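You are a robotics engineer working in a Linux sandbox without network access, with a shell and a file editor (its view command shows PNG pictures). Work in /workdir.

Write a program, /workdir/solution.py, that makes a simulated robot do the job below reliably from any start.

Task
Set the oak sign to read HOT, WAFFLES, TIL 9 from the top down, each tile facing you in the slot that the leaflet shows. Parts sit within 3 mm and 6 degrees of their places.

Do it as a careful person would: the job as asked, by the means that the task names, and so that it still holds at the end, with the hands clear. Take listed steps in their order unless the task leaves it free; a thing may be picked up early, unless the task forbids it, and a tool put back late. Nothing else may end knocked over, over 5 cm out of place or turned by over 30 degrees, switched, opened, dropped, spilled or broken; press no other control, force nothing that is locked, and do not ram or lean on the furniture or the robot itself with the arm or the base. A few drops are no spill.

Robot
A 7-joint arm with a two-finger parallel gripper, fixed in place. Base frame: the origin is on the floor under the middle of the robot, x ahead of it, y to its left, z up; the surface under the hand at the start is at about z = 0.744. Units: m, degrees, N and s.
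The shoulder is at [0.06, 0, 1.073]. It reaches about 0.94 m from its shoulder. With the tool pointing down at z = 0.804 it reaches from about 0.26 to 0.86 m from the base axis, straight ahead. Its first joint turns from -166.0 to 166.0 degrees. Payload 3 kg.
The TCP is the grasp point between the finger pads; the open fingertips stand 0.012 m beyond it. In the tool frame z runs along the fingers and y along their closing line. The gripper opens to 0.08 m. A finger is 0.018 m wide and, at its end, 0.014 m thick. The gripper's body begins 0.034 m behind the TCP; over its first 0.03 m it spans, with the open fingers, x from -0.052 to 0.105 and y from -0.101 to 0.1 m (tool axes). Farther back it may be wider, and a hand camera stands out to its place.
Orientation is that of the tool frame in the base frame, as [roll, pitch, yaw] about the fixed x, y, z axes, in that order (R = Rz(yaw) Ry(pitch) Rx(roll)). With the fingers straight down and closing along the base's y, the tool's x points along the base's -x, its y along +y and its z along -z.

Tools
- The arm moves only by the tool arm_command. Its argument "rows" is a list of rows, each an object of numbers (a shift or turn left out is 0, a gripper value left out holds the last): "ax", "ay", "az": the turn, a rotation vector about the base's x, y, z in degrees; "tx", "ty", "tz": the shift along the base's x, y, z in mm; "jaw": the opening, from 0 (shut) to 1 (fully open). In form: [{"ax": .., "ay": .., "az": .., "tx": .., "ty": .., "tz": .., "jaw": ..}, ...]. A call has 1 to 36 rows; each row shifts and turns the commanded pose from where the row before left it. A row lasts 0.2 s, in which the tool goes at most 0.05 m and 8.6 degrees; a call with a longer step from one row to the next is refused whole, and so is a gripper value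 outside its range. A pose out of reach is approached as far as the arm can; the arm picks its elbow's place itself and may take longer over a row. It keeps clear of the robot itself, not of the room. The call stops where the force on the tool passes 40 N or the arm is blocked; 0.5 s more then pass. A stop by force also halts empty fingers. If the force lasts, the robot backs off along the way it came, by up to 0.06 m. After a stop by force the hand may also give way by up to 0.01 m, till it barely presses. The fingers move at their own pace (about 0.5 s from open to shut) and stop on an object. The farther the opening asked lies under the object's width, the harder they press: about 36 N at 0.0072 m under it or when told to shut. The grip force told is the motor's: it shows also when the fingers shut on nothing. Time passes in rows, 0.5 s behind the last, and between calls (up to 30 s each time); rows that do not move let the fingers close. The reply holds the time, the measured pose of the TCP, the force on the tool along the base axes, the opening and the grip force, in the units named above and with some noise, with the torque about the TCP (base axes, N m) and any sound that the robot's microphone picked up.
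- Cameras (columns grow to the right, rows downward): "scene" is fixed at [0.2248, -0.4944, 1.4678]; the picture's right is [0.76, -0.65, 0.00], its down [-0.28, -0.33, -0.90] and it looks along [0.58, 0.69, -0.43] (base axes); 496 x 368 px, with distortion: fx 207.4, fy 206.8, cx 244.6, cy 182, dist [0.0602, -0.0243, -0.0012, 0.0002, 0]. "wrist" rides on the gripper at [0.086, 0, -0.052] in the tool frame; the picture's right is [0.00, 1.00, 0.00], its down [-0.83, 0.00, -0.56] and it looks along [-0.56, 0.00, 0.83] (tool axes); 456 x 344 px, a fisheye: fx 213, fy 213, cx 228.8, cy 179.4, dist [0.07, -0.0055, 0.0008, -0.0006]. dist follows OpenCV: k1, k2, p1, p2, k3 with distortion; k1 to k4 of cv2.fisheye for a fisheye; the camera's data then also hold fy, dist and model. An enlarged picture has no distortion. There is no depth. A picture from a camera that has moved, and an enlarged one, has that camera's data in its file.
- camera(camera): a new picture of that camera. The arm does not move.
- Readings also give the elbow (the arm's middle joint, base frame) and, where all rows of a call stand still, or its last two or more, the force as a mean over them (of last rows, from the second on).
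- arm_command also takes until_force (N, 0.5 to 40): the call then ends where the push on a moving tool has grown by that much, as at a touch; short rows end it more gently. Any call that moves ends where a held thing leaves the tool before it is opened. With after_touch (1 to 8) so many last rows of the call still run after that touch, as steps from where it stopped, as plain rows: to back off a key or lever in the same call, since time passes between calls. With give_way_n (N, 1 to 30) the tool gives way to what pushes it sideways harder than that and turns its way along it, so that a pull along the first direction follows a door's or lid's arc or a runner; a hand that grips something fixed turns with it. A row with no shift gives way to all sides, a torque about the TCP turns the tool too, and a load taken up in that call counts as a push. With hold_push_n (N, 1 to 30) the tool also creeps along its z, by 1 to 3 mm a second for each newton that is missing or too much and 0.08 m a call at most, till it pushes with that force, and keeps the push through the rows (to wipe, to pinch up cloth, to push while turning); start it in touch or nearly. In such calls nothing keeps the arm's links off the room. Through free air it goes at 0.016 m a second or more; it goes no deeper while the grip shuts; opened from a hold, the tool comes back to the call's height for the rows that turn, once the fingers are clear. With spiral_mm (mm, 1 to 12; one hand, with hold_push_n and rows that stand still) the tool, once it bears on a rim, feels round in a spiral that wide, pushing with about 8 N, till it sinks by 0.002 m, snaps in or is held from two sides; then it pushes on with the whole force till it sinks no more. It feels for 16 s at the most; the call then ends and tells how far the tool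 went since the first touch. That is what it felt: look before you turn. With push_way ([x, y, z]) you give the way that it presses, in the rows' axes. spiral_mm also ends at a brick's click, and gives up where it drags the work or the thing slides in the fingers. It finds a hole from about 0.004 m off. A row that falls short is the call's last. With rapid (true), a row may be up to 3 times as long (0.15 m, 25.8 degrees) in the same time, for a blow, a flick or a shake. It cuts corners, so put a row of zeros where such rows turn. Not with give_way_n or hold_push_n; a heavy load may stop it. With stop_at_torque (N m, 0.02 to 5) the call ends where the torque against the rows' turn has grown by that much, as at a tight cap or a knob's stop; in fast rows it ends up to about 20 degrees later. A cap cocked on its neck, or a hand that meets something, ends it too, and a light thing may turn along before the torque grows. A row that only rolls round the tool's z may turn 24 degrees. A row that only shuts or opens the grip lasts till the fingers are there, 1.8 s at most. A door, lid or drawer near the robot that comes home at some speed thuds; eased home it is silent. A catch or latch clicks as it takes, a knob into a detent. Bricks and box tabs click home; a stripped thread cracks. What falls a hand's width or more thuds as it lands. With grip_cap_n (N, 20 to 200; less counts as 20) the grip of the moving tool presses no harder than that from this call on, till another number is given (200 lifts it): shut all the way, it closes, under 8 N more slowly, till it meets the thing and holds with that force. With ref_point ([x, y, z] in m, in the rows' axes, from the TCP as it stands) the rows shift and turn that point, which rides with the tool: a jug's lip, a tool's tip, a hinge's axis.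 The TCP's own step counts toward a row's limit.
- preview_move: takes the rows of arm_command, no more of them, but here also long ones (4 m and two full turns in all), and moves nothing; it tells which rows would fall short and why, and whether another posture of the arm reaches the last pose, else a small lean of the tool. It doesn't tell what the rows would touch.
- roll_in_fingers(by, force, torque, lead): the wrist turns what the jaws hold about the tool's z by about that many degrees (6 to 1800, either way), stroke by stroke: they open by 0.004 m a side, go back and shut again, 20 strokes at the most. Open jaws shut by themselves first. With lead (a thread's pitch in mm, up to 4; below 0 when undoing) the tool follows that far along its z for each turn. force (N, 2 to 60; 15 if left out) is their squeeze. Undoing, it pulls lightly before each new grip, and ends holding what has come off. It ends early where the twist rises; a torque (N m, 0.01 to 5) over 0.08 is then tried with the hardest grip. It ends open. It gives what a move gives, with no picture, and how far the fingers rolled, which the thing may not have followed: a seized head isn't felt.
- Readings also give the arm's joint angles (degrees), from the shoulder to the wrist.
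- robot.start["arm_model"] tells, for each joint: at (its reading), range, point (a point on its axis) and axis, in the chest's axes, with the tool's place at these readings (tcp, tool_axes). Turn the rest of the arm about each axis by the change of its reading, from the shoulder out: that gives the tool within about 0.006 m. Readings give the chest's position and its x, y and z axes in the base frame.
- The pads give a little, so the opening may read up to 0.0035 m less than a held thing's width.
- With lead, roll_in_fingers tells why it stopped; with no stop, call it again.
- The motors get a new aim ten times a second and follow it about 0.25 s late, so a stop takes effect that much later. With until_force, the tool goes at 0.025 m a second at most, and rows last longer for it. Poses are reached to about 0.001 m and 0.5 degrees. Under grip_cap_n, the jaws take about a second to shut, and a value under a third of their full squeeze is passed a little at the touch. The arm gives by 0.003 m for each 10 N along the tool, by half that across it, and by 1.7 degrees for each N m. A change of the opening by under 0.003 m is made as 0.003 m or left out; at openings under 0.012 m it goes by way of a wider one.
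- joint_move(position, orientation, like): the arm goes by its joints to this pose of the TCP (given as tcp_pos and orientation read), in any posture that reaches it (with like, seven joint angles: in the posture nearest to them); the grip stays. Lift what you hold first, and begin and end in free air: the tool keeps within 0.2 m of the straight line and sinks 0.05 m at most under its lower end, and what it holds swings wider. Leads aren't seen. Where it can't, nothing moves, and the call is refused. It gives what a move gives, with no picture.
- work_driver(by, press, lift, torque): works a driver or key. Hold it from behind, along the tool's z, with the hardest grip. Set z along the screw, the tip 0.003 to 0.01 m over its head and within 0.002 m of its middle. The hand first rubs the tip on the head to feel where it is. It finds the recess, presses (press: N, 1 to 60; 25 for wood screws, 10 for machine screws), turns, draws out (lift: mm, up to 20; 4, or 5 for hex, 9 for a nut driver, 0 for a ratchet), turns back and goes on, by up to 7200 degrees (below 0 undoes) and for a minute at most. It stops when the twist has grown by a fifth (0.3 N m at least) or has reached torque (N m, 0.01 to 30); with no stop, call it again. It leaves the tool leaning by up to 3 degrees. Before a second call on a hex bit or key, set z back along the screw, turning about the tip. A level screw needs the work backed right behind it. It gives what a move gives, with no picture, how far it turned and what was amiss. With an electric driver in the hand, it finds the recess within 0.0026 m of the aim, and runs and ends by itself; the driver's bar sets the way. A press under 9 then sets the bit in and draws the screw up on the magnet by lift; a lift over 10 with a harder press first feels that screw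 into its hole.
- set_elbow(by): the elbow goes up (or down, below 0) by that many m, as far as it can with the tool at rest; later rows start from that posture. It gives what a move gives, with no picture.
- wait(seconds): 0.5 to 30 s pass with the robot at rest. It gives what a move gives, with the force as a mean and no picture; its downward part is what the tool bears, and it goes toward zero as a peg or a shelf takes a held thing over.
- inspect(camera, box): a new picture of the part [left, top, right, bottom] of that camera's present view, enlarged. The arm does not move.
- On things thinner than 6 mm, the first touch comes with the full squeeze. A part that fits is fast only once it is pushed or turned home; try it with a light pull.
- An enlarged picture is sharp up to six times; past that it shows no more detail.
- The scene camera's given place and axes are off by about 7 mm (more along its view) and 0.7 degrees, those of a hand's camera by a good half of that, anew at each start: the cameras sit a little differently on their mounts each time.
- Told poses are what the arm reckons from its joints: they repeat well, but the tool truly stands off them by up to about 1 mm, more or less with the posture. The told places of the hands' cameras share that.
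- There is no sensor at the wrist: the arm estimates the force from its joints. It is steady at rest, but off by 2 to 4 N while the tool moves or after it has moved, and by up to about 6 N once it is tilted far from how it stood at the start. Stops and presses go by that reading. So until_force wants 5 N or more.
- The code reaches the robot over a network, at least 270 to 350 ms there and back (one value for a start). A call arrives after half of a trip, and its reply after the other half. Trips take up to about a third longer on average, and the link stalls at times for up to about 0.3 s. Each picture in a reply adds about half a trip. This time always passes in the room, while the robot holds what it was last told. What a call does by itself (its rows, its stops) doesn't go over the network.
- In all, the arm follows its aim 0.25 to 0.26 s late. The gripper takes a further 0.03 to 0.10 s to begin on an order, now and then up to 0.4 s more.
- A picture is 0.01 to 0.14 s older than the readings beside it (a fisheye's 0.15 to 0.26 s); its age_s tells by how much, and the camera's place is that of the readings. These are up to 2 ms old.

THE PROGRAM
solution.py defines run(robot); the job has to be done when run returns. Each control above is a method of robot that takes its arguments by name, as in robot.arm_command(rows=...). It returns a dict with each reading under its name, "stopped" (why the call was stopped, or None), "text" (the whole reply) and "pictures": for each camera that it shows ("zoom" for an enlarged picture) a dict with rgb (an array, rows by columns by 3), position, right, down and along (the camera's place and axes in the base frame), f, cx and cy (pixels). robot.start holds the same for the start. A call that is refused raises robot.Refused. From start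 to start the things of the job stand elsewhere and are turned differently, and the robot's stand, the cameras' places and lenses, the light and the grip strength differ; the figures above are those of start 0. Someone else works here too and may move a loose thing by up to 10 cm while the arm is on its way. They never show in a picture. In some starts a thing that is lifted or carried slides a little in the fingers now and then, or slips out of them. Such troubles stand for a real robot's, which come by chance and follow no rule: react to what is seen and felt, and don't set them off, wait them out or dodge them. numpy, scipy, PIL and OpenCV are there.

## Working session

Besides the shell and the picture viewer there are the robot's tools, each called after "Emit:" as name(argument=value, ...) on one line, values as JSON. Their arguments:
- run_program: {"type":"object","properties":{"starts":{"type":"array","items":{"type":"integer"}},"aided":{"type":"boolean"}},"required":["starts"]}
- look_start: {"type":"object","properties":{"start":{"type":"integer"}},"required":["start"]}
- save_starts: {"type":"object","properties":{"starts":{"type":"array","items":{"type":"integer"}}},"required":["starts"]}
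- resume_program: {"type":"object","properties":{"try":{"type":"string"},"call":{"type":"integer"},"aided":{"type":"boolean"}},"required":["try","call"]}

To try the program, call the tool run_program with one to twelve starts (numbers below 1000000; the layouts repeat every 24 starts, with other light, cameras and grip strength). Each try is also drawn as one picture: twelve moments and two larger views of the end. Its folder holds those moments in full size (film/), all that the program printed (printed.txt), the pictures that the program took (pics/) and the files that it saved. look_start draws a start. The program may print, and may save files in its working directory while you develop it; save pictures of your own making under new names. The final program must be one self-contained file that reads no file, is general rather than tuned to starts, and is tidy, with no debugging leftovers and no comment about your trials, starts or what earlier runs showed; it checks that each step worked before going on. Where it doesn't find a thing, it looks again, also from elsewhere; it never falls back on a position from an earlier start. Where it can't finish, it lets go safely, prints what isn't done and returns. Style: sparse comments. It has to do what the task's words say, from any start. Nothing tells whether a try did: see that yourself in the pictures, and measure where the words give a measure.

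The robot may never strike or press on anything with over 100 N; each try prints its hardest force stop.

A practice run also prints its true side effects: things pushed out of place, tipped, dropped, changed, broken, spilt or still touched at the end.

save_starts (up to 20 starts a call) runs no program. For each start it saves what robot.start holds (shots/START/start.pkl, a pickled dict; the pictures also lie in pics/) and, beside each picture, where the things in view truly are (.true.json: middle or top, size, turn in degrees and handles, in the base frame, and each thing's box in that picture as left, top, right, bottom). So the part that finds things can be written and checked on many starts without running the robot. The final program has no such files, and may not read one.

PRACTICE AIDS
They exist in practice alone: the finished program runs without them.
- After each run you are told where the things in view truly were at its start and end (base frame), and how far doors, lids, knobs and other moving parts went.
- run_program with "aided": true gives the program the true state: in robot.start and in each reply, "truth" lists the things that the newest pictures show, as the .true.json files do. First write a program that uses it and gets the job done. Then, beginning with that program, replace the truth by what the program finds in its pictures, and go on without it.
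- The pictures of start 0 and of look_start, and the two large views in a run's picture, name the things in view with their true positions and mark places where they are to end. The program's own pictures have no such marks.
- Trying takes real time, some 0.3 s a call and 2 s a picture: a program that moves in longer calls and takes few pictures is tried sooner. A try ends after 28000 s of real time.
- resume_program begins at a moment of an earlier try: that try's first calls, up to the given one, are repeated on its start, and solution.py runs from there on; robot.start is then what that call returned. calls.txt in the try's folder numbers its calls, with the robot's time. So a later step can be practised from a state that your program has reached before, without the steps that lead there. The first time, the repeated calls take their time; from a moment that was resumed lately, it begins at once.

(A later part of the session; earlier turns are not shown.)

```bash
cd /workdir && cat src/e_plan.py
```

```text
# ---------------------------------------------------------------- planning

CLEAR, TIGHT = 0.0025, 0.0008  # room to leave round the hand, and round the fingers at a loose tile
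PLAY = 0.008  # by which the fingers open round a thing
REGRIP_COST, OUT_OF_REACH_COST = 7.0, 25.0


def ranked(choices):
    costs, poses = zip(*sorted(choices, key=lambda choice: choice[0]))
    return np.array(costs), np.array(poses)


# Tool poses in a tile's frame: the side of the camera, the tilt, the shift along the tile, and the depth of the grip.
TILTS = (0, 8, -8, 16, -16, 23, -23, 30, -30)
GRASP_COSTS, GRASPS = ranked(
    ((tilt / 14) ** 2 + abs(along) / 8 + ((20 - deep) / 7) ** 2,
     shift(along / 1000, 0, TILE_HEIGHT - deep / 1000) @ turn("y", tilt) @ shift(z=FINGERTIP) @ turn("z", side) @ DOWN)
    for side, tilt, along, deep in product((0, 180), TILTS, (0, 6, -6), (20, 16, 13, 11)))

# Poses in which a tile is let go, in its seat's frame. Leaning forward and only part of the way in, it keeps
# the hand off the rows above. The last is kept for a tile that sits badly in the fingers.
ENTRY_COSTS, ENTRIES = ranked(
    ((lean / 6) ** 2 + ((11 - deep) / 5) ** 2, shift(z=TAB - deep / 2000) @ turn("x", lean) @ shift(z=-deep / 2000))
    for lean, deep in ((0, 11), (3, 11), (3, 8), (6, 7), (6, 5), (8, 5), (9, 3.5)))

# Grips across the stand's top tier, in the stand's frame.
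STAND_GRIPS = np.array([shift(x, 0.05, 0.088) @ turn("y", tilt) @ shift(z=FINGERTIP) @ turn("z", side) @ DOWN
                        for x, tilt, side in product((0, 0.066, -0.066, 0.125, -0.125), (0, 15, -15), (0, 180))])
TIER = 0.05

# A slanting grip across a lying tile's width, in its frame, with which it can be stood up.
LYING = shift(z=TILE_THICK / 2) @ turn("x", -90) @ inv(TILE_MIDDLE)
RAISING_GRASP = shift(0, -0.013, 0.046) @ turn("x", 63) @ turn("z", 90) @ DOWN
DRAG_OPENING = 0.012


def tipped(tilt):
    """The tool pose, tilted about its closing line, in which the fingertips' lower edge is at the origin."""
    return turn("y", tilt) @ shift(-0.009 * np.sign(tilt), 0, FINGERTIP) @ DOWN


def over(pose):
    """A level frame at a lying tile's middle, with y along the tile."""
    return level(*middle_of(pose), bearing(pose[:3, 2]) + 90)


def flat_grasps(pose, yaws):
    return np.array([over(pose) @ level(0, 0, -0.001, yaw) @ tipped(tilt) for yaw in yaws for tilt in (0, 27, -27)])


def loose_grasps(pose):
    """Costs, tool poses and openings for taking a tile however it lies: across its width, faces or length."""
    if pose[2, 2] > 0.95:
        yield GRASP_COSTS, pose @ GRASPS, PICK_OPENING
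    holds = ([(0, 0, z) for z in (0.046, 0.035, 0.022)],
             [(x, 0, z) for x in (-0.009, 0, 0.009) for z in (0.049, 0.034, 0.02)] + [(0, 0, 0.008)],
             [(x, 0, TILE_HEIGHT / 2) for x in (0, 0.007, -0.007)])
    for axis, points in enumerate(holds):
        for levelled in ((1, 0.5, 0) if abs(pose[2, axis]) > 0.05 else (1,)):
            for askew, side in product((0, 18, -18), (1, -1)):
                closing = side * apply(turn("z", askew), unit(pose[:3, axis] * [1, 1, levelled]))
                misfit = np.degrees(np.arccos(min(abs(closing @ pose[:3, axis]), 1)))
                if misfit > 30 or abs(closing[2]) > 0.6:
                    continue
                upright = np.eye(4)
                ahead = unit(np.cross(closing, [0, 0, -1]))
                upright[:3, :3] = np.c_[ahead, closing, np.cross(ahead, closing)]
                extent = width(inv(upright) @ pose)
                for play in (0.012, 0.005):
                    choices = []
                    for tilt, point, deep in product((0, 15, -15, 27, -27, 39, -39, 47, -47), points, (0.002, 0.007)):
                        lowest = FINGERTIP * np.cos(np.radians(tilt)) + 0.009 * np.sin(np.radians(abs(tilt)))
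                        tool = shift(*apply(pose, point)) @ shift(z=lowest - deep) @ upright @ turn("y", tilt)
                        off_middle = 40 * norm(np.subtract(point, TILE_MIDDLE[:3, 3]))
                        choices.append(((tilt / 40) ** 2 + (misfit / 10) ** 2 + off_middle + 0.012 / play - 100 * deep, tool))
                    yield *ranked(choices), min(extent + play, FULL_OPENING)


def tries(tool, failed):
    return sum(apart(tool, other, 0.03) < 0.015 for other in failed)


def from_above(held):
    """Whether a tile is held as it has to be for a slot: by its faces and from its top."""
    return width(held) < 0.02 and held[2, 2] < -0.6


def headroom(held):
    """How far the hand stays above the table if the held tile is stood on it."""
    return hand(FULL_OPENING).at(inv(held)).bottom() if held[2, 2] < -0.2 else 0.0


def effort(tools, opening, obstacles, clear=CLEAR):
    """The cost of taking tool poses and coming down to them; infinite where it cannot be done."""
    flat = tools.reshape(-1, 4, 4)
    shape = (PALM + CAMERA).grown(CLEAR - clear) + fingers(opening)
    ok = clearance(flat, shape, obstacles) >= clear
    ok[ok] = clearance(shift(z=0.02) @ flat[ok], shape, obstacles) >= clear
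    costs = np.full(len(flat), np.inf)
    posture = Posture(flat[ok])
    costs[ok] = 50 * np.maximum(posture.stretch - 0.685, 0) + 0.1 * np.maximum(abs(posture.roll) - 150, 0)
    return costs.reshape(tools.shape[:-2])


def varied(costs, tools):
    """The cheapest choice for each way that the tool can point."""
    chosen = {}
    for k in np.argsort(costs)[:np.isfinite(costs).sum()]:
        chosen.setdefault(tuple(np.round(tools[k, 0, [0, 2]], 2)), k)
    return costs[list(chosen.values())], tools[list(chosen.values())]


@cache
def sign_entries(target):
    """Costs and tool poses in the stand's frame, by entry and grasp, that keep clear of the finished sign."""
    stand = new_stand()
    stand.tiles = WANTED
    tools = stand.seat(target) @ ENTRIES[:-1, None] @ GRASPS
    room = hand(TILE_THICK + PLAY).gap(tools.reshape(-1, 4, 4), stand.boxes(target)).reshape(tools.shape[:2])
    return np.where(room >= CLEAR + 0.0005, ENTRY_COSTS[:-1, None], np.inf), tools


class Planner:
    """Chooses grips, slots and places; it moves nothing."""

    def __init__(self, scene):
        self.scene, self.stand = scene, scene.stand

    def pick_costs(self, holder, slot, facing):
        tools = holder.pose @ holder.seat(slot, facing) @ GRASPS
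        return GRASP_COSTS + effort(tools, PICK_OPENING, self.scene.obstacles(holder, slot))

    def setting_costs(self, target):
        """By grasp, the cost of setting a tile into a slot of the sign."""
        if target is None:
            return np.zeros(len(GRASPS))
        costs, tools = sign_entries(target)
        costs, ok = costs.copy(), np.isfinite(costs)
        costs[ok] += effort(self.stand.pose @ tools[ok], TILE_THICK + PLAY, self.scene.obstacles(self.stand, target))
        return costs.min(0)

    def entry(self, holder, slot, facing, held):
        """The pose in its holder's frame in which to let the held tile go, or None."""
        poses = holder.seat(slot, facing) @ ENTRIES
        for obstacles in (self.scene.obstacles(holder, slot).grown(slack) for slack in (0, -0.0015)):
            costs = ENTRY_COSTS + effort(holder.pose @ poses @ inv(held), TILE_THICK + PLAY, obstacles)
            if np.isfinite(costs.min()):
                return poses[costs.argmin()]
        return None

    def parking_places(self, target):
        """Free slots from which a tile could be taken to the target, each with the cost of that."""
        onward = self.setting_costs(target)
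        places = [(holder, slot, facing) for holder in self.scene.holders for slot in range(7 if holder is self.stand else 9)
                  for facing in FACINGS if slot not in holder.tiles and not (holder is self.stand and slot in WANTED)]
        costs = {place: (self.pick_costs(*place) + onward).min() + 2 * (place[0] is self.stand) for place in places}
        return {place: cost for place, cost in costs.items() if np.isfinite(cost)}

    def parking_costs(self, places, grasps):
        """By place and grasp, the cost of standing a tile there."""
        return np.reshape([cost + effort(holder.pose @ holder.seat(slot, facing) @ ENTRIES[0] @ grasps, TILE_THICK + PLAY,
                                         self.scene.obstacles(holder, slot).grown(0.002))
                           for (holder, slot, facing), cost in places.items()], (len(places), len(grasps)))

    def parking(self, held, target, near):
        places = self.parking_places(target)
        costs = self.parking_costs(places, inv(held)[None])[:, 0]
        costs += [5 * norm(apply(holder.pose, holder.mouths[slot]) - near) for holder, slot, _ in places]
        return list(places)[costs.argmin()] if np.isfinite(costs.min(initial=np.inf)) else None

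    def loose_grasp(self, pose, failed, slack):
        """The tool pose and opening for a loose tile, if possible such that it can be stood up; or None."""
        obstacles = self.scene.ground() + self.scene.dark().grown(-slack) + TILE.at(pose)
        best, least = None, np.inf
        for costs, tools, opening in loose_grasps(pose):
            for cost, tool in zip(costs + effort(tools, opening, obstacles, clear=TIGHT), tools):
                if cost < least:
                    held = squared(inv(tool) @ pose)
                    cost += 5 * tries(tool, failed)
                    cost += 0 if from_above(held) else np.interp(headroom(held), (0.004, 0.005, 0.018), (6, 3, 2))
                if cost < least:
                    best, least = (tool, opening), cost
        return best

    def drag(self, pose, failed):
        """Tool poses, from and to, that draw a loose tile along under the fingertips to where it can be gripped; or None."""
        ground = self.scene.ground()
        obstacles, middle = ground + self.scene.dark(), middle_of(pose)
        ways = np.r_[square(0.03, 0.01).reshape(-1, 3), square(0.16, 0.02).reshape(-1, 3)]
        grid = np.array([(*way, yaw) for way in ways for yaw in range(-60, 61, 15)])
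        grid = grid[abs(ground.top(middle + grid[:, :3]) - ground.top(middle)) < 0.002]
        moves = np.array([[level(*middle + share * way[:3], share * way[3]) for share in (1, 0.75, 0.5, 0.25)]
                          for way in grid]) @ shift(*-middle)
        room = min(TILE.gap(pose[None], obstacles)[0], 0) - 0.002
        free = (TILE.gap((moves @ pose).reshape(-1, 4, 4), obstacles) > room).reshape(-1, 4).all(1)
        free &= self.scene.inside_table(middle + grid[:, :3]) > min(self.scene.inside_table(middle) - 0.01, 0.01)
        grid, moves = grid[free], moves[free]
        costs = 30 * norm(grid * [1, 1, 1, 0.0007], axis=1) + np.hstack(
            [3 * abs(tools[:, 2, 0]) + effort(moves[:, :1] @ tools, opening, obstacles.grown([0.003, 0.003, 0]), TIGHT)
             for tools, opening in ((flat_grasps(pose, (90, 270)), 0.05), (flat_grasps(pose, (0, 180)), 0.07))]).min(1)
        press_costs, presses = ranked(
            (abs(tilt) / 15 + 100 * abs(along), over(pose) @ level(0, along, 0.004, yaw) @ tipped(tilt))
            for along, yaw, tilt in product((0, 0.016, -0.016), range(0, 360, 15), (0, 15, -15, 27, -27, 39, -39)))
        press_costs = press_costs + effort(presses, DRAG_OPENING, obstacles, TIGHT)
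        press_costs, presses = press_costs[np.isfinite(press_costs)], presses[np.isfinite(press_costs)]
        press_costs += [tries(tool, failed) for tool in presses]
        for k in np.argsort(costs)[:min(np.isfinite(costs).sum(), 300)]:
            total = press_costs + effort(moves[k][:, None] @ presses, DRAG_OPENING, obstacles, TIGHT).max(0)
            if np.isfinite(total).any():
                return presses[total.argmin()], moves[k, 0] @ presses[total.argmin()]
        return None

    def on_table(self, held, near, rests, retakes):
        """The tool pose that sets the held tile on the free table, where one of the retakes can follow; or None.

        The rests are costs and poses of the tile, and the retakes are tool poses, both relative to the place.
        """
        scene = self.scene
        spots = square(0.8, 0.025).reshape(-1, 3) + [*SHOULDER[:2], scene.table]
        room = np.minimum(scene.around().distance(spots).min(1), scene.inside_table(spots) + 0.005)
        usable = (room > 0.045) & (radius(spots) > 0.37) & (radius(spots) < 0.78)
        places = shifts(spots[usable])[:, None] @ [turn("z", yaw) for yaw in range(0, 360, 20)]
        costs = (2 * norm(spots - near, axis=1) + 60 * np.maximum(0.08 - room, 0) + 20 * np.maximum(radius(spots) - 0.65, 0))[usable, None]
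        obstacles = scene.around().grown(0.008) + scene.table_box()
        again = effort(places[:, :, None] @ retakes, 0.06, obstacles, TIGHT).min(2, initial=10)
        costs = (costs + again + (np.roll(again, 1, axis=1) + np.roll(again, -1, axis=1)) / 4).ravel()
        opening = min(width(held) + 2 * PLAY, FULL_OPENING)
        rest_costs, rests = ranked((cost, shift(z=-(TILE + fingers(opening).at(inv(held))).at(pose).bottom()) @ pose)
                                   for cost, pose in rests)
        best, least = None, np.inf
        for batch in np.array_split(np.argsort(costs), 40):
            if costs[batch].min(initial=np.inf) < least:
                tools = places.reshape(-1, 1, 4, 4)[batch] @ rests @ inv(held)
                outward = dot(unit(tools[..., :2, 3]), tools[..., :2, 2])
                total = costs[batch, None] + rest_costs + (1 + outward) ** 2 + effort(shift(z=0.001) @ tools, opening, obstacles, TIGHT)
                if total.min() < least:
                    best, least = tools.reshape(-1, 4, 4)[total.argmin()], total.min()
        return best

    def standing(self, held, near):
        return self.on_table(held, near, [(0, np.eye(4))], GRASPS[:2]) if headroom(held) > 0.004 else None

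    def laying(self, held, near):
        rests = [((lean / 20) ** 2, turn(axis, lean) @ LYING @ turn("z", side))
                 for axis, lean, side in product("xy", (0, 20, -20, 40, -40, 65, -65, 85, -85), (0, 180))]
        return self.on_table(held, near, rests, [LYING @ RAISING_GRASP])

    def handles(self, holder):
        """Costs, tool poses in the holder's frame and the opening for sliding it by its top tier or by a tile."""
        if holder is self.stand:
            ok = hand(TIER + PLAY).gap(STAND_GRIPS, holder.boxes()) >= CLEAR
            return 4 * abs(STAND_GRIPS[ok, 0, 2]), STAND_GRIPS[ok], TIER + PLAY
        choices = [varied(np.where(hand(PICK_OPENING).gap(holder.seat(slot) @ GRASPS, holder.boxes(slot)) >= CLEAR,
                                   GRASP_COSTS / 2, np.inf), holder.seat(slot) @ GRASPS)
                   for slot, tile in holder.tiles.items() if tile.letter != "?"]
        costs, tools = map(np.concatenate, zip(*choices, (GRASP_COSTS[:0], GRASPS[:0])))
        return costs, tools, PICK_OPENING

    def slide(self, holder, uses, homeward=False, room_for=None):
        """The handle, opening and goal of a slide that is worth making; or None.

        Each use holds the costs and tool poses, in the holder's frame, of the ways to do one step; the first is due now.
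        Room is made for one of the tool poses in room_for.
        """
        scene, heavy = self.scene, holder is self.stand
        homeward = homeward and apart(holder.pose, holder.home) > 0.022
        others = scene.around(holder)
        obstacles = others + scene.table_box()

        def drawbacks(poses, total, slack=0.0, limit=np.inf):
            if homeward:
                total = total + [800 * max(apart(pose, holder.home) - 0.006, 0) for pose in poses]
            if room_for is not None:
                gaps = [hand(0.07).gap(inv(poses) @ tool, holder.boxes().grown([0.02, 0.02, 0])) for tool in room_for]
                total = total + 40 * (np.max(gaps, axis=0) < CLEAR)
            for rank, (costs, tools) in enumerate(uses):
                hopeful = total < limit
                costs = costs - costs.min(initial=OUT_OF_REACH_COST)
                costs = costs + effort(poses[hopeful, None] @ tools, PICK_OPENING, obstacles.grown(slack))
                total[hopeful] += np.minimum(costs.min(1, initial=np.inf), OUT_OF_REACH_COST if rank else 200)
            return total

        least = drawbacks(holder.pose[None], np.zeros(1))[0] - (12 if heavy else 4)
        grip_costs, grips, opening = self.handles(holder)
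        grip_costs = grip_costs + effort(holder.pose @ grips, opening, obstacles)
        if least <= 0 or not np.isfinite(grip_costs).any():
            return None
        moves = shifts((square(0.084, 0.012) if heavy or homeward else square(0.15, 0.015)).reshape(-1, 3))
        start = level(*(holder.home if homeward else holder.pose)[:3, 3], bearing(holder.home[:3, 0]))
        turns = [turn("z", yaw) for yaw in (range(-27, 28, 9) if heavy else (-21, 0, 21))]
        goals = (moves[:, None] @ start @ turns).reshape(-1, 4, 4)
        room = min(holder.body.gap(holder.pose[None], others)[0] - 0.001, 0.008)
        goals = goals[(holder.body.gap(goals, others) >= room) & (scene.inside_table(goals[:, :3, 3]) > 0.06)]
        lever = 0.55 * norm(holder.body.halves[-1, :2])  # of the table's drag against a turn
        ways = (goals - holder.pose)[:, :3, 3]
        swings = lever * np.radians(wrap(bearing(goals[:, :3, 0]) - bearing(holder.pose[:3, 0])))
        lengths = np.hypot(norm(ways, axis=1), swings)
        costs = drawbacks(goals, (60 if heavy else 15) * lengths + 2 * (abs(swings) > 0.005), 0.006, least)
        best = None
        for k in np.argsort(costs):
            if costs[k] >= least:
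                break
            poses = np.array([blend(holder.pose, goals[k], share) for share in (0.25, 0.5, 0.75, 1)])
            twist = np.cross(grips[:, :3, 3] @ holder.pose[:3, :3].T, ways[k])[:, 2] - lever * swings[k]
            total = (costs[k] + grip_costs + (twist / (0.05 * lengths[k] + 1e-9)) ** 2
                     + effort(poses[:, None] @ grips, opening, obstacles).max(0))
            if total.min() < least and holder.body.gap(poses, others).min() >= room:
                best, least = (grips[total.argmin()], opening, goals[k]), total.min()
        return best

    def slide_away(self, holder, pose, opening):
        """A slide that leaves room for the hand at a loose tile; or None."""
        tools = flat_grasps(pose, range(0, 360, 30 if opening == DRAG_OPENING else 90))
        tools = tools[np.isfinite(effort(tools, opening, self.scene.around(holder), TIGHT))]
        carries_it = holder.body.at(holder.pose).top(middle_of(pose)) > 0
        return None if carries_it or len(tools) == 0 else self.slide(holder, [], room_for=tools)

    def stand_slide(self, targets):
        uses = [varied((costs + GRASP_COSTS).ravel(), tools.reshape(-1, 4, 4)) for costs, tools in map(sign_entries, targets)]
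        return self.slide(self.stand, uses, homeward=not targets)

    def rack_slide(self, rack, needs):
        """Needs are (slot, target). Before its last tile in reach is taken, a rack goes back to its place."""
        uses = []
        for slot, target in needs:
            tools = rack.seat(slot, rack.tiles[slot].facing) @ GRASPS
            ok = hand(PICK_OPENING).gap(tools, rack.boxes(slot)) >= CLEAR
            uses.append(varied(np.where(ok, GRASP_COSTS + np.minimum(self.setting_costs(target), REGRIP_COST), np.inf), tools))
        staying = np.array([rack.seat(slot) for slot in rack.tiles if slot not in dict(needs)]).reshape(-1, 1, 4, 4)
        later = effort(rack.home @ staying @ GRASPS[:2], PICK_OPENING, self.scene.around(rack))
        return self.slide(rack, uses, homeward=not needs or len(needs) == 1 and not np.isfinite(later).any())
```

```bash
cd /workdir && cat src/a_geom.py
```

```text
"""Sets the oak sign to HOT / WAFFLES / TIL 9, row by row from the top.

Lengths are in metres, angles in degrees, and poses are 4x4 matrices in the base frame.
"""
from contextlib import suppress
from dataclasses import dataclass, field
from functools import cache, partial
from itertools import chain, product

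import cv2
import numpy as np
from numpy.linalg import inv, norm
from scipy.ndimage import gaussian_filter1d, map_coordinates
from scipy.optimize import least_squares, minimize
from scipy.spatial import ConvexHull
from scipy.spatial.transform import Rotation

SIGN = ("  HOT  ", "WAFFLES", " TIL 9 ")  # slot by slot, as on the leaflet
WANTED = {slot: letter for slot, letter in enumerate("".join(SIGN)) if letter != " "}


class Trouble(Exception):
    """A step that did not work."""


# ---------------------------------------------------------------- geometry

def shift(x=0.0, y=0.0, z=0.0):
    pose = np.eye(4)
    pose[:3, 3] = x, y, z
    return pose


def turn(axes, angles):
    pose = np.eye(4)
    pose[:3, :3] = Rotation.from_euler(axes, angles, degrees=True).as_matrix()
    return pose


def level(x, y, z, yaw):
    return shift(x, y, z) @ turn("z", yaw)


def shifts(moves):
    poses = np.tile(np.eye(4), (len(moves), 1, 1))
    poses[:, :np.shape(moves)[1], 3] = moves
    return poses


def square(span, step):
    """A level grid of points round the origin."""
    line = step * np.arange(-round(span / step), round(span / step) + 1)
    return np.stack(np.meshgrid(line, line, [0.0], indexing="ij"), -1)[:, :, 0]


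def apply(pose, points):
    return np.asarray(points) @ pose[:3, :3].T + pose[:3, 3]


def unit(v):
    return v / np.maximum(norm(v, axis=-1, keepdims=True), 1e-12)


def dot(a, b):
    return (a * b).sum(-1)


def bearing(v):
    return np.degrees(np.arctan2(v[..., 1], v[..., 0]))


def wrap(angle):
    return (angle + 180) % 360 - 180


def difference(a, b):
    """Shift and rotation vector that lead from pose a to pose b."""
    return b[:3, 3] - a[:3, 3], Rotation.from_matrix(b[:3, :3] @ a[:3, :3].T).as_rotvec(degrees=True)


def blend(a, b, share):
    move, rotation = difference(a, b)
    pose = shift(*(a[:3, 3] + share * move))
    pose[:3, :3] = Rotation.from_rotvec(share * rotation, degrees=True).as_matrix() @ a[:3, :3]
    return pose


def apart(a, b, lever=0.1):
    move, rotation = difference(a, b)
    return np.hypot(norm(move), lever * np.radians(norm(rotation)))


class Boxes:
    """A set of oriented boxes."""

    def __init__(self, frames=(), halves=()):
        self.frames = np.reshape(frames, (-1, 4, 4))
        self.halves = np.reshape(halves, (-1, 3))

    @classmethod
    def spanning(cls, *spans):
        spans = np.reshape(spans, (-1, 3, 2))
        return cls([shift(*middle) for middle in spans.mean(2)], np.ptp(spans, axis=2) / 2)

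    def __add__(self, other):
        return Boxes(np.r_[self.frames, other.frames], np.r_[self.halves, other.halves])

    def at(self, pose):
        return Boxes(pose @ self.frames, self.halves)

    def grown(self, margin):
        return Boxes(self.frames, self.halves + margin)

    def local(self, points):
        axes = self.frames[:, :3, :3]
        flat = points @ axes.transpose(1, 0, 2).reshape(3, -1)
        return flat.reshape(*points.shape[:-1], len(axes), 3) - np.einsum("bi,bij->bj", self.frames[:, :3, 3], axes)

    def distance(self, points):
        return norm(np.maximum(abs(self.local(points)) - self.halves, 0), axis=-1)

    def corners(self):
        signs = np.array(list(product((-1, 1), repeat=3)))
        return np.concatenate([apply(frame, signs * half) for frame, half in zip(self.frames, self.halves)])

    def bottom(self):
        return (self.frames[:, 2, 3] - dot(abs(self.frames[:, 2, :3]), self.halves)).min()

    def top(self, points):
        """Height of the highest box over or under each point; for level boxes."""
        over = (abs(self.local(points)) <= self.halves)[..., :2].all(-1)
        return (over * (self.frames[:, 2, 3] + self.halves[:, 2])).max(-1)

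    def first_hit(self, eye, points):
        """At what share of the way from the eye to each point a box is met."""
        start = self.local(np.asarray(eye))
        ray = self.local(points) - start
        ray[abs(ray) < 1e-9] = 1e-9
        a, b = (-self.halves - start) / ray, (self.halves - start) / ray
        enter, leave = np.minimum(a, b).max(-1), np.maximum(a, b).min(-1)
        return np.where((enter < leave) & (leave > 0), enter, np.inf).min(-1, initial=np.inf)

    def hide(self, eye, points):
        return self.first_hit(eye, points) < 1

    def gap(self, poses, other, far=0.03):
        """Least distance to the other boxes for each pose of this set (separating axes)."""
        frames = poses[:, None] @ self.frames
        near = other.distance(frames[..., :3, 3]) - norm(self.halves, axis=1)[:, None] < far
        n, i, j = np.nonzero(near)
        a, b = frames[n, i], other.frames[j]
        axes_a, axes_b = a[:, :3, :3].transpose(0, 2, 1), b[:, :3, :3].transpose(0, 2, 1)
        crossed = np.cross(axes_a[:, :, None], axes_b[:, None]).reshape(-1, 9, 3)
        axes = unit(np.concatenate([axes_a, axes_b, crossed + 1e-7], axis=1))
        gaps = (abs(dot(axes, (b - a)[:, None, :3, 3]))
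                - dot(abs(axes @ a[:, :3, :3]), self.halves[i, None])
                - dot(abs(axes @ b[:, :3, :3]), other.halves[j, None]))
        least = np.full(len(poses), far)
        np.minimum.at(least, n, gaps.max(1))
        return least


# ---------------------------------------------------------------- the things
# Each thing's frame has x to its right, y to its back and z up from its foot.

TILE_THICK, TILE_HEIGHT, TAB = 0.007, 0.059, 0.012
TILE_BODY = Boxes.spanning((-0.0188, 0.0188, -0.0035, 0.0035, TAB, TILE_HEIGHT))
TILE = TILE_BODY + Boxes.spanning((-0.013, 0.013, -0.0035, 0.0035, 0, TAB + 0.003))
TILE_MIDDLE = shift(z=0.032)
SLOT_HALF = (0.0135, 0.004)
SHEET = shift(0, -0.0965, 0.002) @ turn("x", 62)
LEAFLET = (Boxes.spanning((-0.21, 0.21, 0, 0.298, -0.003, 0)).at(SHEET)
           + Boxes.spanning((-0.21, 0.21, -0.0965, 0.0965, 0, 0.004), (-0.17, 0.17, 0, 0.07, 0, 0.17)))
FACINGS = (1, -1)


@dataclass(eq=False)
class Tile:
    letter: str = "?"
    facing: int = 1  # -1 if it faces its holder's back
    likeness: dict = field(default_factory=dict)  # (facing, letter) -> best match so far

    def note(self, facing, matches):
        for letter, match in matches.items():
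            self.likeness[facing, letter] = max(match, self.likeness.get((facing, letter), -1))
        if matches:
            second, first = sorted(self.likeness, key=self.likeness.get)[-2:]
            if self.likeness[first] > max(0.8, self.likeness[second] + 0.05):
                self.facing, self.letter = first

    def is_blank(self, facing):
        return max((match for (side, _), match in self.likeness.items() if side == facing), default=1) < 0.6


class Holder:
    """A wooden body with slots: the stand or a rack."""

    def __init__(self, name, body, mouths, pitches, depth, symmetry):
        self.name, self.body, self.pitches, self.depth, self.symmetry = name, body, pitches, depth, symmetry
        self.mouths = np.array(mouths)
        self.tiles = {}
        self.pose = self.home = None

    def seat(self, slot, facing=1):
        return shift(*self.mouths[slot]) @ shift(z=-self.depth) @ np.diag([facing, facing, 1, 1])

    def look_alikes(self, pose):
        """The poses one slot to either side of this one."""
        return [pose @ shift(*np.multiply(side, pitch)) for pitch in self.pitches for side in (-1, 1)]

    def tile_boxes(self, without=None):
        return sum((TILE_BODY.at(self.seat(s)) for s in self.tiles if s != without), Boxes())

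    def boxes(self, without=None):
        return self.body + self.tile_boxes(without)


def middle_of(tile_pose):
    return (tile_pose @ TILE_MIDDLE)[:3, 3]


def is_seated(pose, seat):
    foot, top = apply(inv(seat) @ pose, [(0, 0, 0), (0, 0, TILE_HEIGHT)])
    return norm(foot) < 0.0035 and norm(top[:2]) < 0.005


def new_stand():
    body = Boxes.spanning(*[(-0.168, 0.168, 0.025 - 0.05 * row, 0.075, 0, 0.104 - 0.042 * row) for row in range(3)])
    mouths = [(0.044 * column, 0.038 - 0.05 * row, 0.104 - 0.042 * row) for row in range(3) for column in range(-3, 4)]
    return Holder("stand", body, mouths, [(0.044, 0)], 0.012, 360)


def new_rack():
    mouths = [(0.056 * column, -0.07 * row, 0.0188) for row in (-1, 0, 1) for column in (-1, 0, 1)]
    body = Boxes.spanning((-0.0847, 0.0847, -0.088, 0.088, 0, 0.0188))
    rack = Holder("rack", body, mouths, [(0.056, 0), (0, 0.07)], 0.0128, 180)
    rack.tiles = {slot: Tile() for slot in range(9)}
    return rack


# ---------------------------------------------------------------- the robot's shape

SHOULDER = np.array([0.06, 0.0, 1.073])
UPPER_ARM, FOREARM, ELBOW_OFFSET, WRIST_OFFSET, TOOL_LENGTH = 0.316, 0.384, 0.0825, 0.088, 0.207
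STRETCH = 0.713  # shoulder to wrist, a little short of a straight arm
ROLL_MIDDLE, ROLL_RANGE = -45.0, 160.0
FINGERTIP, FULL_OPENING = 0.012, 0.08
DOWN = turn("x", 180)
PALM = Boxes.spanning((-0.019, 0.019, -0.101, 0.101, -0.045, -0.034), (-0.025, 0.025, -0.104, 0.104, -0.07, -0.04),
                      (-0.032, 0.032, -0.104, 0.104, -0.13, -0.06), (-0.052, -0.02, -0.03, 0.03, -0.08, -0.043))
CAMERA = (Boxes.spanning((-0.0125, 0.0125, -0.0125, 0.0125, -0.024, 0)).at(shift(0.086, 0, -0.052) @ turn("y", -34))
          + Boxes.spanning((0.02, 0.09, -0.008, 0.008, -0.09, -0.06)))


def fingers(opening):
    y = opening / 2
    one = Boxes.spanning((-0.009, 0.009, y, y + 0.0145, -0.007, FINGERTIP), (-0.0105, 0.0105, y + 0.007, y + 0.0265, -0.04, -0.006))
    return one + one.at(turn("z", 180))


def hand(opening):
    return PALM + CAMERA + fingers(opening)


def width(held):
    """The opening at which the fingers hold a tile that has this pose in the tool's frame."""
    return np.ptp(TILE.at(held).corners()[:, 1])


def aligned(pose, k):
    """A tile's pose, turned about its middle till one of its axes lies along axis k of the frame."""
    middle = pose @ shift(z=TILE_HEIGHT / 2)
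    axis = middle[:3, abs(middle[k, :3]).argmax()]
    rotation = unit(np.cross(axis, np.sign(axis[k]) * np.eye(3)[k])) * np.arccos(min(abs(axis[k]), 1))
    middle[:3, :3] = Rotation.from_rotvec(rotation).as_matrix() @ middle[:3, :3]
    return middle @ shift(z=-TILE_HEIGHT / 2)


def squared(held):
    """The pose in the tool's frame that a tile takes when the fingers shut on it."""
    held = aligned(held, 1)
    return shift(y=-apply(held, [0, 0, TILE_HEIGHT / 2])[1]) @ held


def radius(points):
    return norm((points - SHOULDER)[..., :2], axis=-1)


def azimuth(points):
    return bearing(points - SHOULDER)


def polar(pose):
    """A tool pose as heading, radius, height, spin, and lean to the side and inward."""
    heading = azimuth(pose[:3, 3])
    axes = (turn("z", -heading) @ pose)[:3, :3]
    lean = unit(np.cross([0, 0, -1], axes[:, 2])) * np.degrees(np.arccos(min(-axes[2, 2], 1)))
    spin = bearing(Rotation.from_rotvec(-lean, degrees=True).apply(axes[:, 0]))
    unwound = -135 - Posture(pose[None]).roll[0]
    return np.array([heading, radius(pose[:3, 3]), pose[2, 3], unwound + wrap(spin - unwound), *lean[:2]])


def from_polar(values):
    heading, reach, height, spin, *lean = np.reshape(values, (-1, 6)).T
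    turned, spun = (Rotation.from_rotvec(np.outer(angle, [0, 0, 1]), degrees=True) for angle in (heading, spin))
    leaned = Rotation.from_rotvec(np.c_[lean[0], lean[1], 0 * spin], degrees=True)
    poses = np.tile(np.eye(4), (len(heading), 1, 1))
    poses[:, :3, :3] = (turned * leaned * spun).as_matrix()
    poses[:, :3, 3] = turned.apply(np.c_[reach, 0 * reach, height]) + [*SHOULDER[:2], 0]
    return poses @ DOWN


class Posture:
    """The elbow-up postures for an array of tool poses; the leeway widens the limits of the wrist."""

    def __init__(self, tools, leeway=0.0):
        x, z = tools[:, :3, 0], tools[:, :3, 2]
        up = np.array([0, 0, 1.0])
        flange = tools[:, :3, 3] - TOOL_LENGTH * z - SHOULDER
        a, b = np.hypot(UPPER_ARM, ELBOW_OFFSET), np.hypot(FOREARM, ELBOW_OFFSET)
        fore = ahead = unit(flange * [1, 1, 0])
        for _ in range(5):
            left = np.cross(up, ahead)
            under, aside = np.cross(left, fore), dot(z, left)[:, None]
            flexed = np.maximum(dot(z, under)[:, None], np.clip(1.55 - 2.5 * abs(aside), 0, 0.3))
            out = unit(np.cross(z, flexed * left - aside * under))
            wrist = flange - WRIST_OFFSET * out
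            ahead = unit(wrist * [1, 1, 0])
            self.stretch = norm(wrist, axis=1)
            d = np.clip(self.stretch, 0.1, a + b - 1e-6)[:, None]
            slope = np.arccos(wrist[:, 2] / self.stretch)[:, None]
            upper = slope - np.arccos((a * a + d * d - b * b) / (2 * a * d))
            lower = slope + np.arccos((b * b + d * d - a * a) / (2 * b * d)) + np.arctan2(ELBOW_OFFSET, FOREARM)
            fore = ahead * np.sin(lower) + up * np.cos(lower)
        elbow = a * (ahead * np.sin(upper) + up * np.cos(upper))
        left, hinge = np.cross(up, ahead), np.cross(out, z)
        bend = np.degrees(np.arctan2(dot(fore, out), dot(fore, z)))
        self.roll = wrap(np.degrees(np.arctan2(dot(np.cross(x, out), z), -dot(out, x))) - ROLL_MIDDLE)
        self.elbow = SHOULDER + elbow
        skew, tilt = np.degrees(np.arcsin(np.clip([abs(dot(fore, hinge)), z[:, 2]], -1, 1))) + [[0], [90]]
        excess = np.max([abs(self.roll) - ROLL_RANGE, -22 - bend, bend - 150, skew - 11.5, tilt - 92], axis=0)
        self.possible = (self.stretch <= STRETCH) & (self.stretch > 0.26) & (excess <= leeway)
        balls = [(wrist, 0.052), (wrist + 0.08 * hinge, 0.052), (wrist - 0.18 * fore + 0.05 * hinge, 0.05)]
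        balls += [(flange + t * z, 0.049) for t in (-0.03, 0.02, 0.065)]
        balls += [(wrist - t * fore + 0.085 * hinge, 0.042) for t in (0.06, 0.12)]
        balls += [(wrist - t * fore, 0.065) for t in (0.22, 0.275, 0.33)]
        balls += [(elbow + t * left, 0.068) for t in (-0.055, 0, 0.055)] + [(0.75 * elbow, 0.055)]
        self.balls = SHOULDER + np.stack([middle for middle, _ in balls], axis=1)
        self.radii = np.array([size for _, size in balls])


def clearance(tools, shape, obstacles, leeway=0.0):
    """Room left round the hand and arm at each tool pose; -1 where the arm cannot take it."""
    tools = np.reshape(tools, (-1, 4, 4))
    posture = Posture(tools, leeway)
    room = np.full(len(tools), -1.0)
    ok = posture.possible
    if ok.any():
        arm = (obstacles.distance(posture.balls[ok]).min(-1) - posture.radii).min(-1)
        room[ok] = np.minimum(arm, shape.gap(tools[ok], obstacles))
    return room


def within_reach(tools):
    """The poses, drawn in toward the shoulder where they lie too far out."""
    tools = np.array(tools).reshape(-1, 4, 4)
    for _ in range(3):
        excess = np.maximum(Posture(tools).stretch - STRETCH + 0.0005, 0)
        tools[:, :2, 3] -= 1.05 * excess[:, None] * unit(tools[:, :2, 3] - SHOULDER[:2])
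    return tools
```

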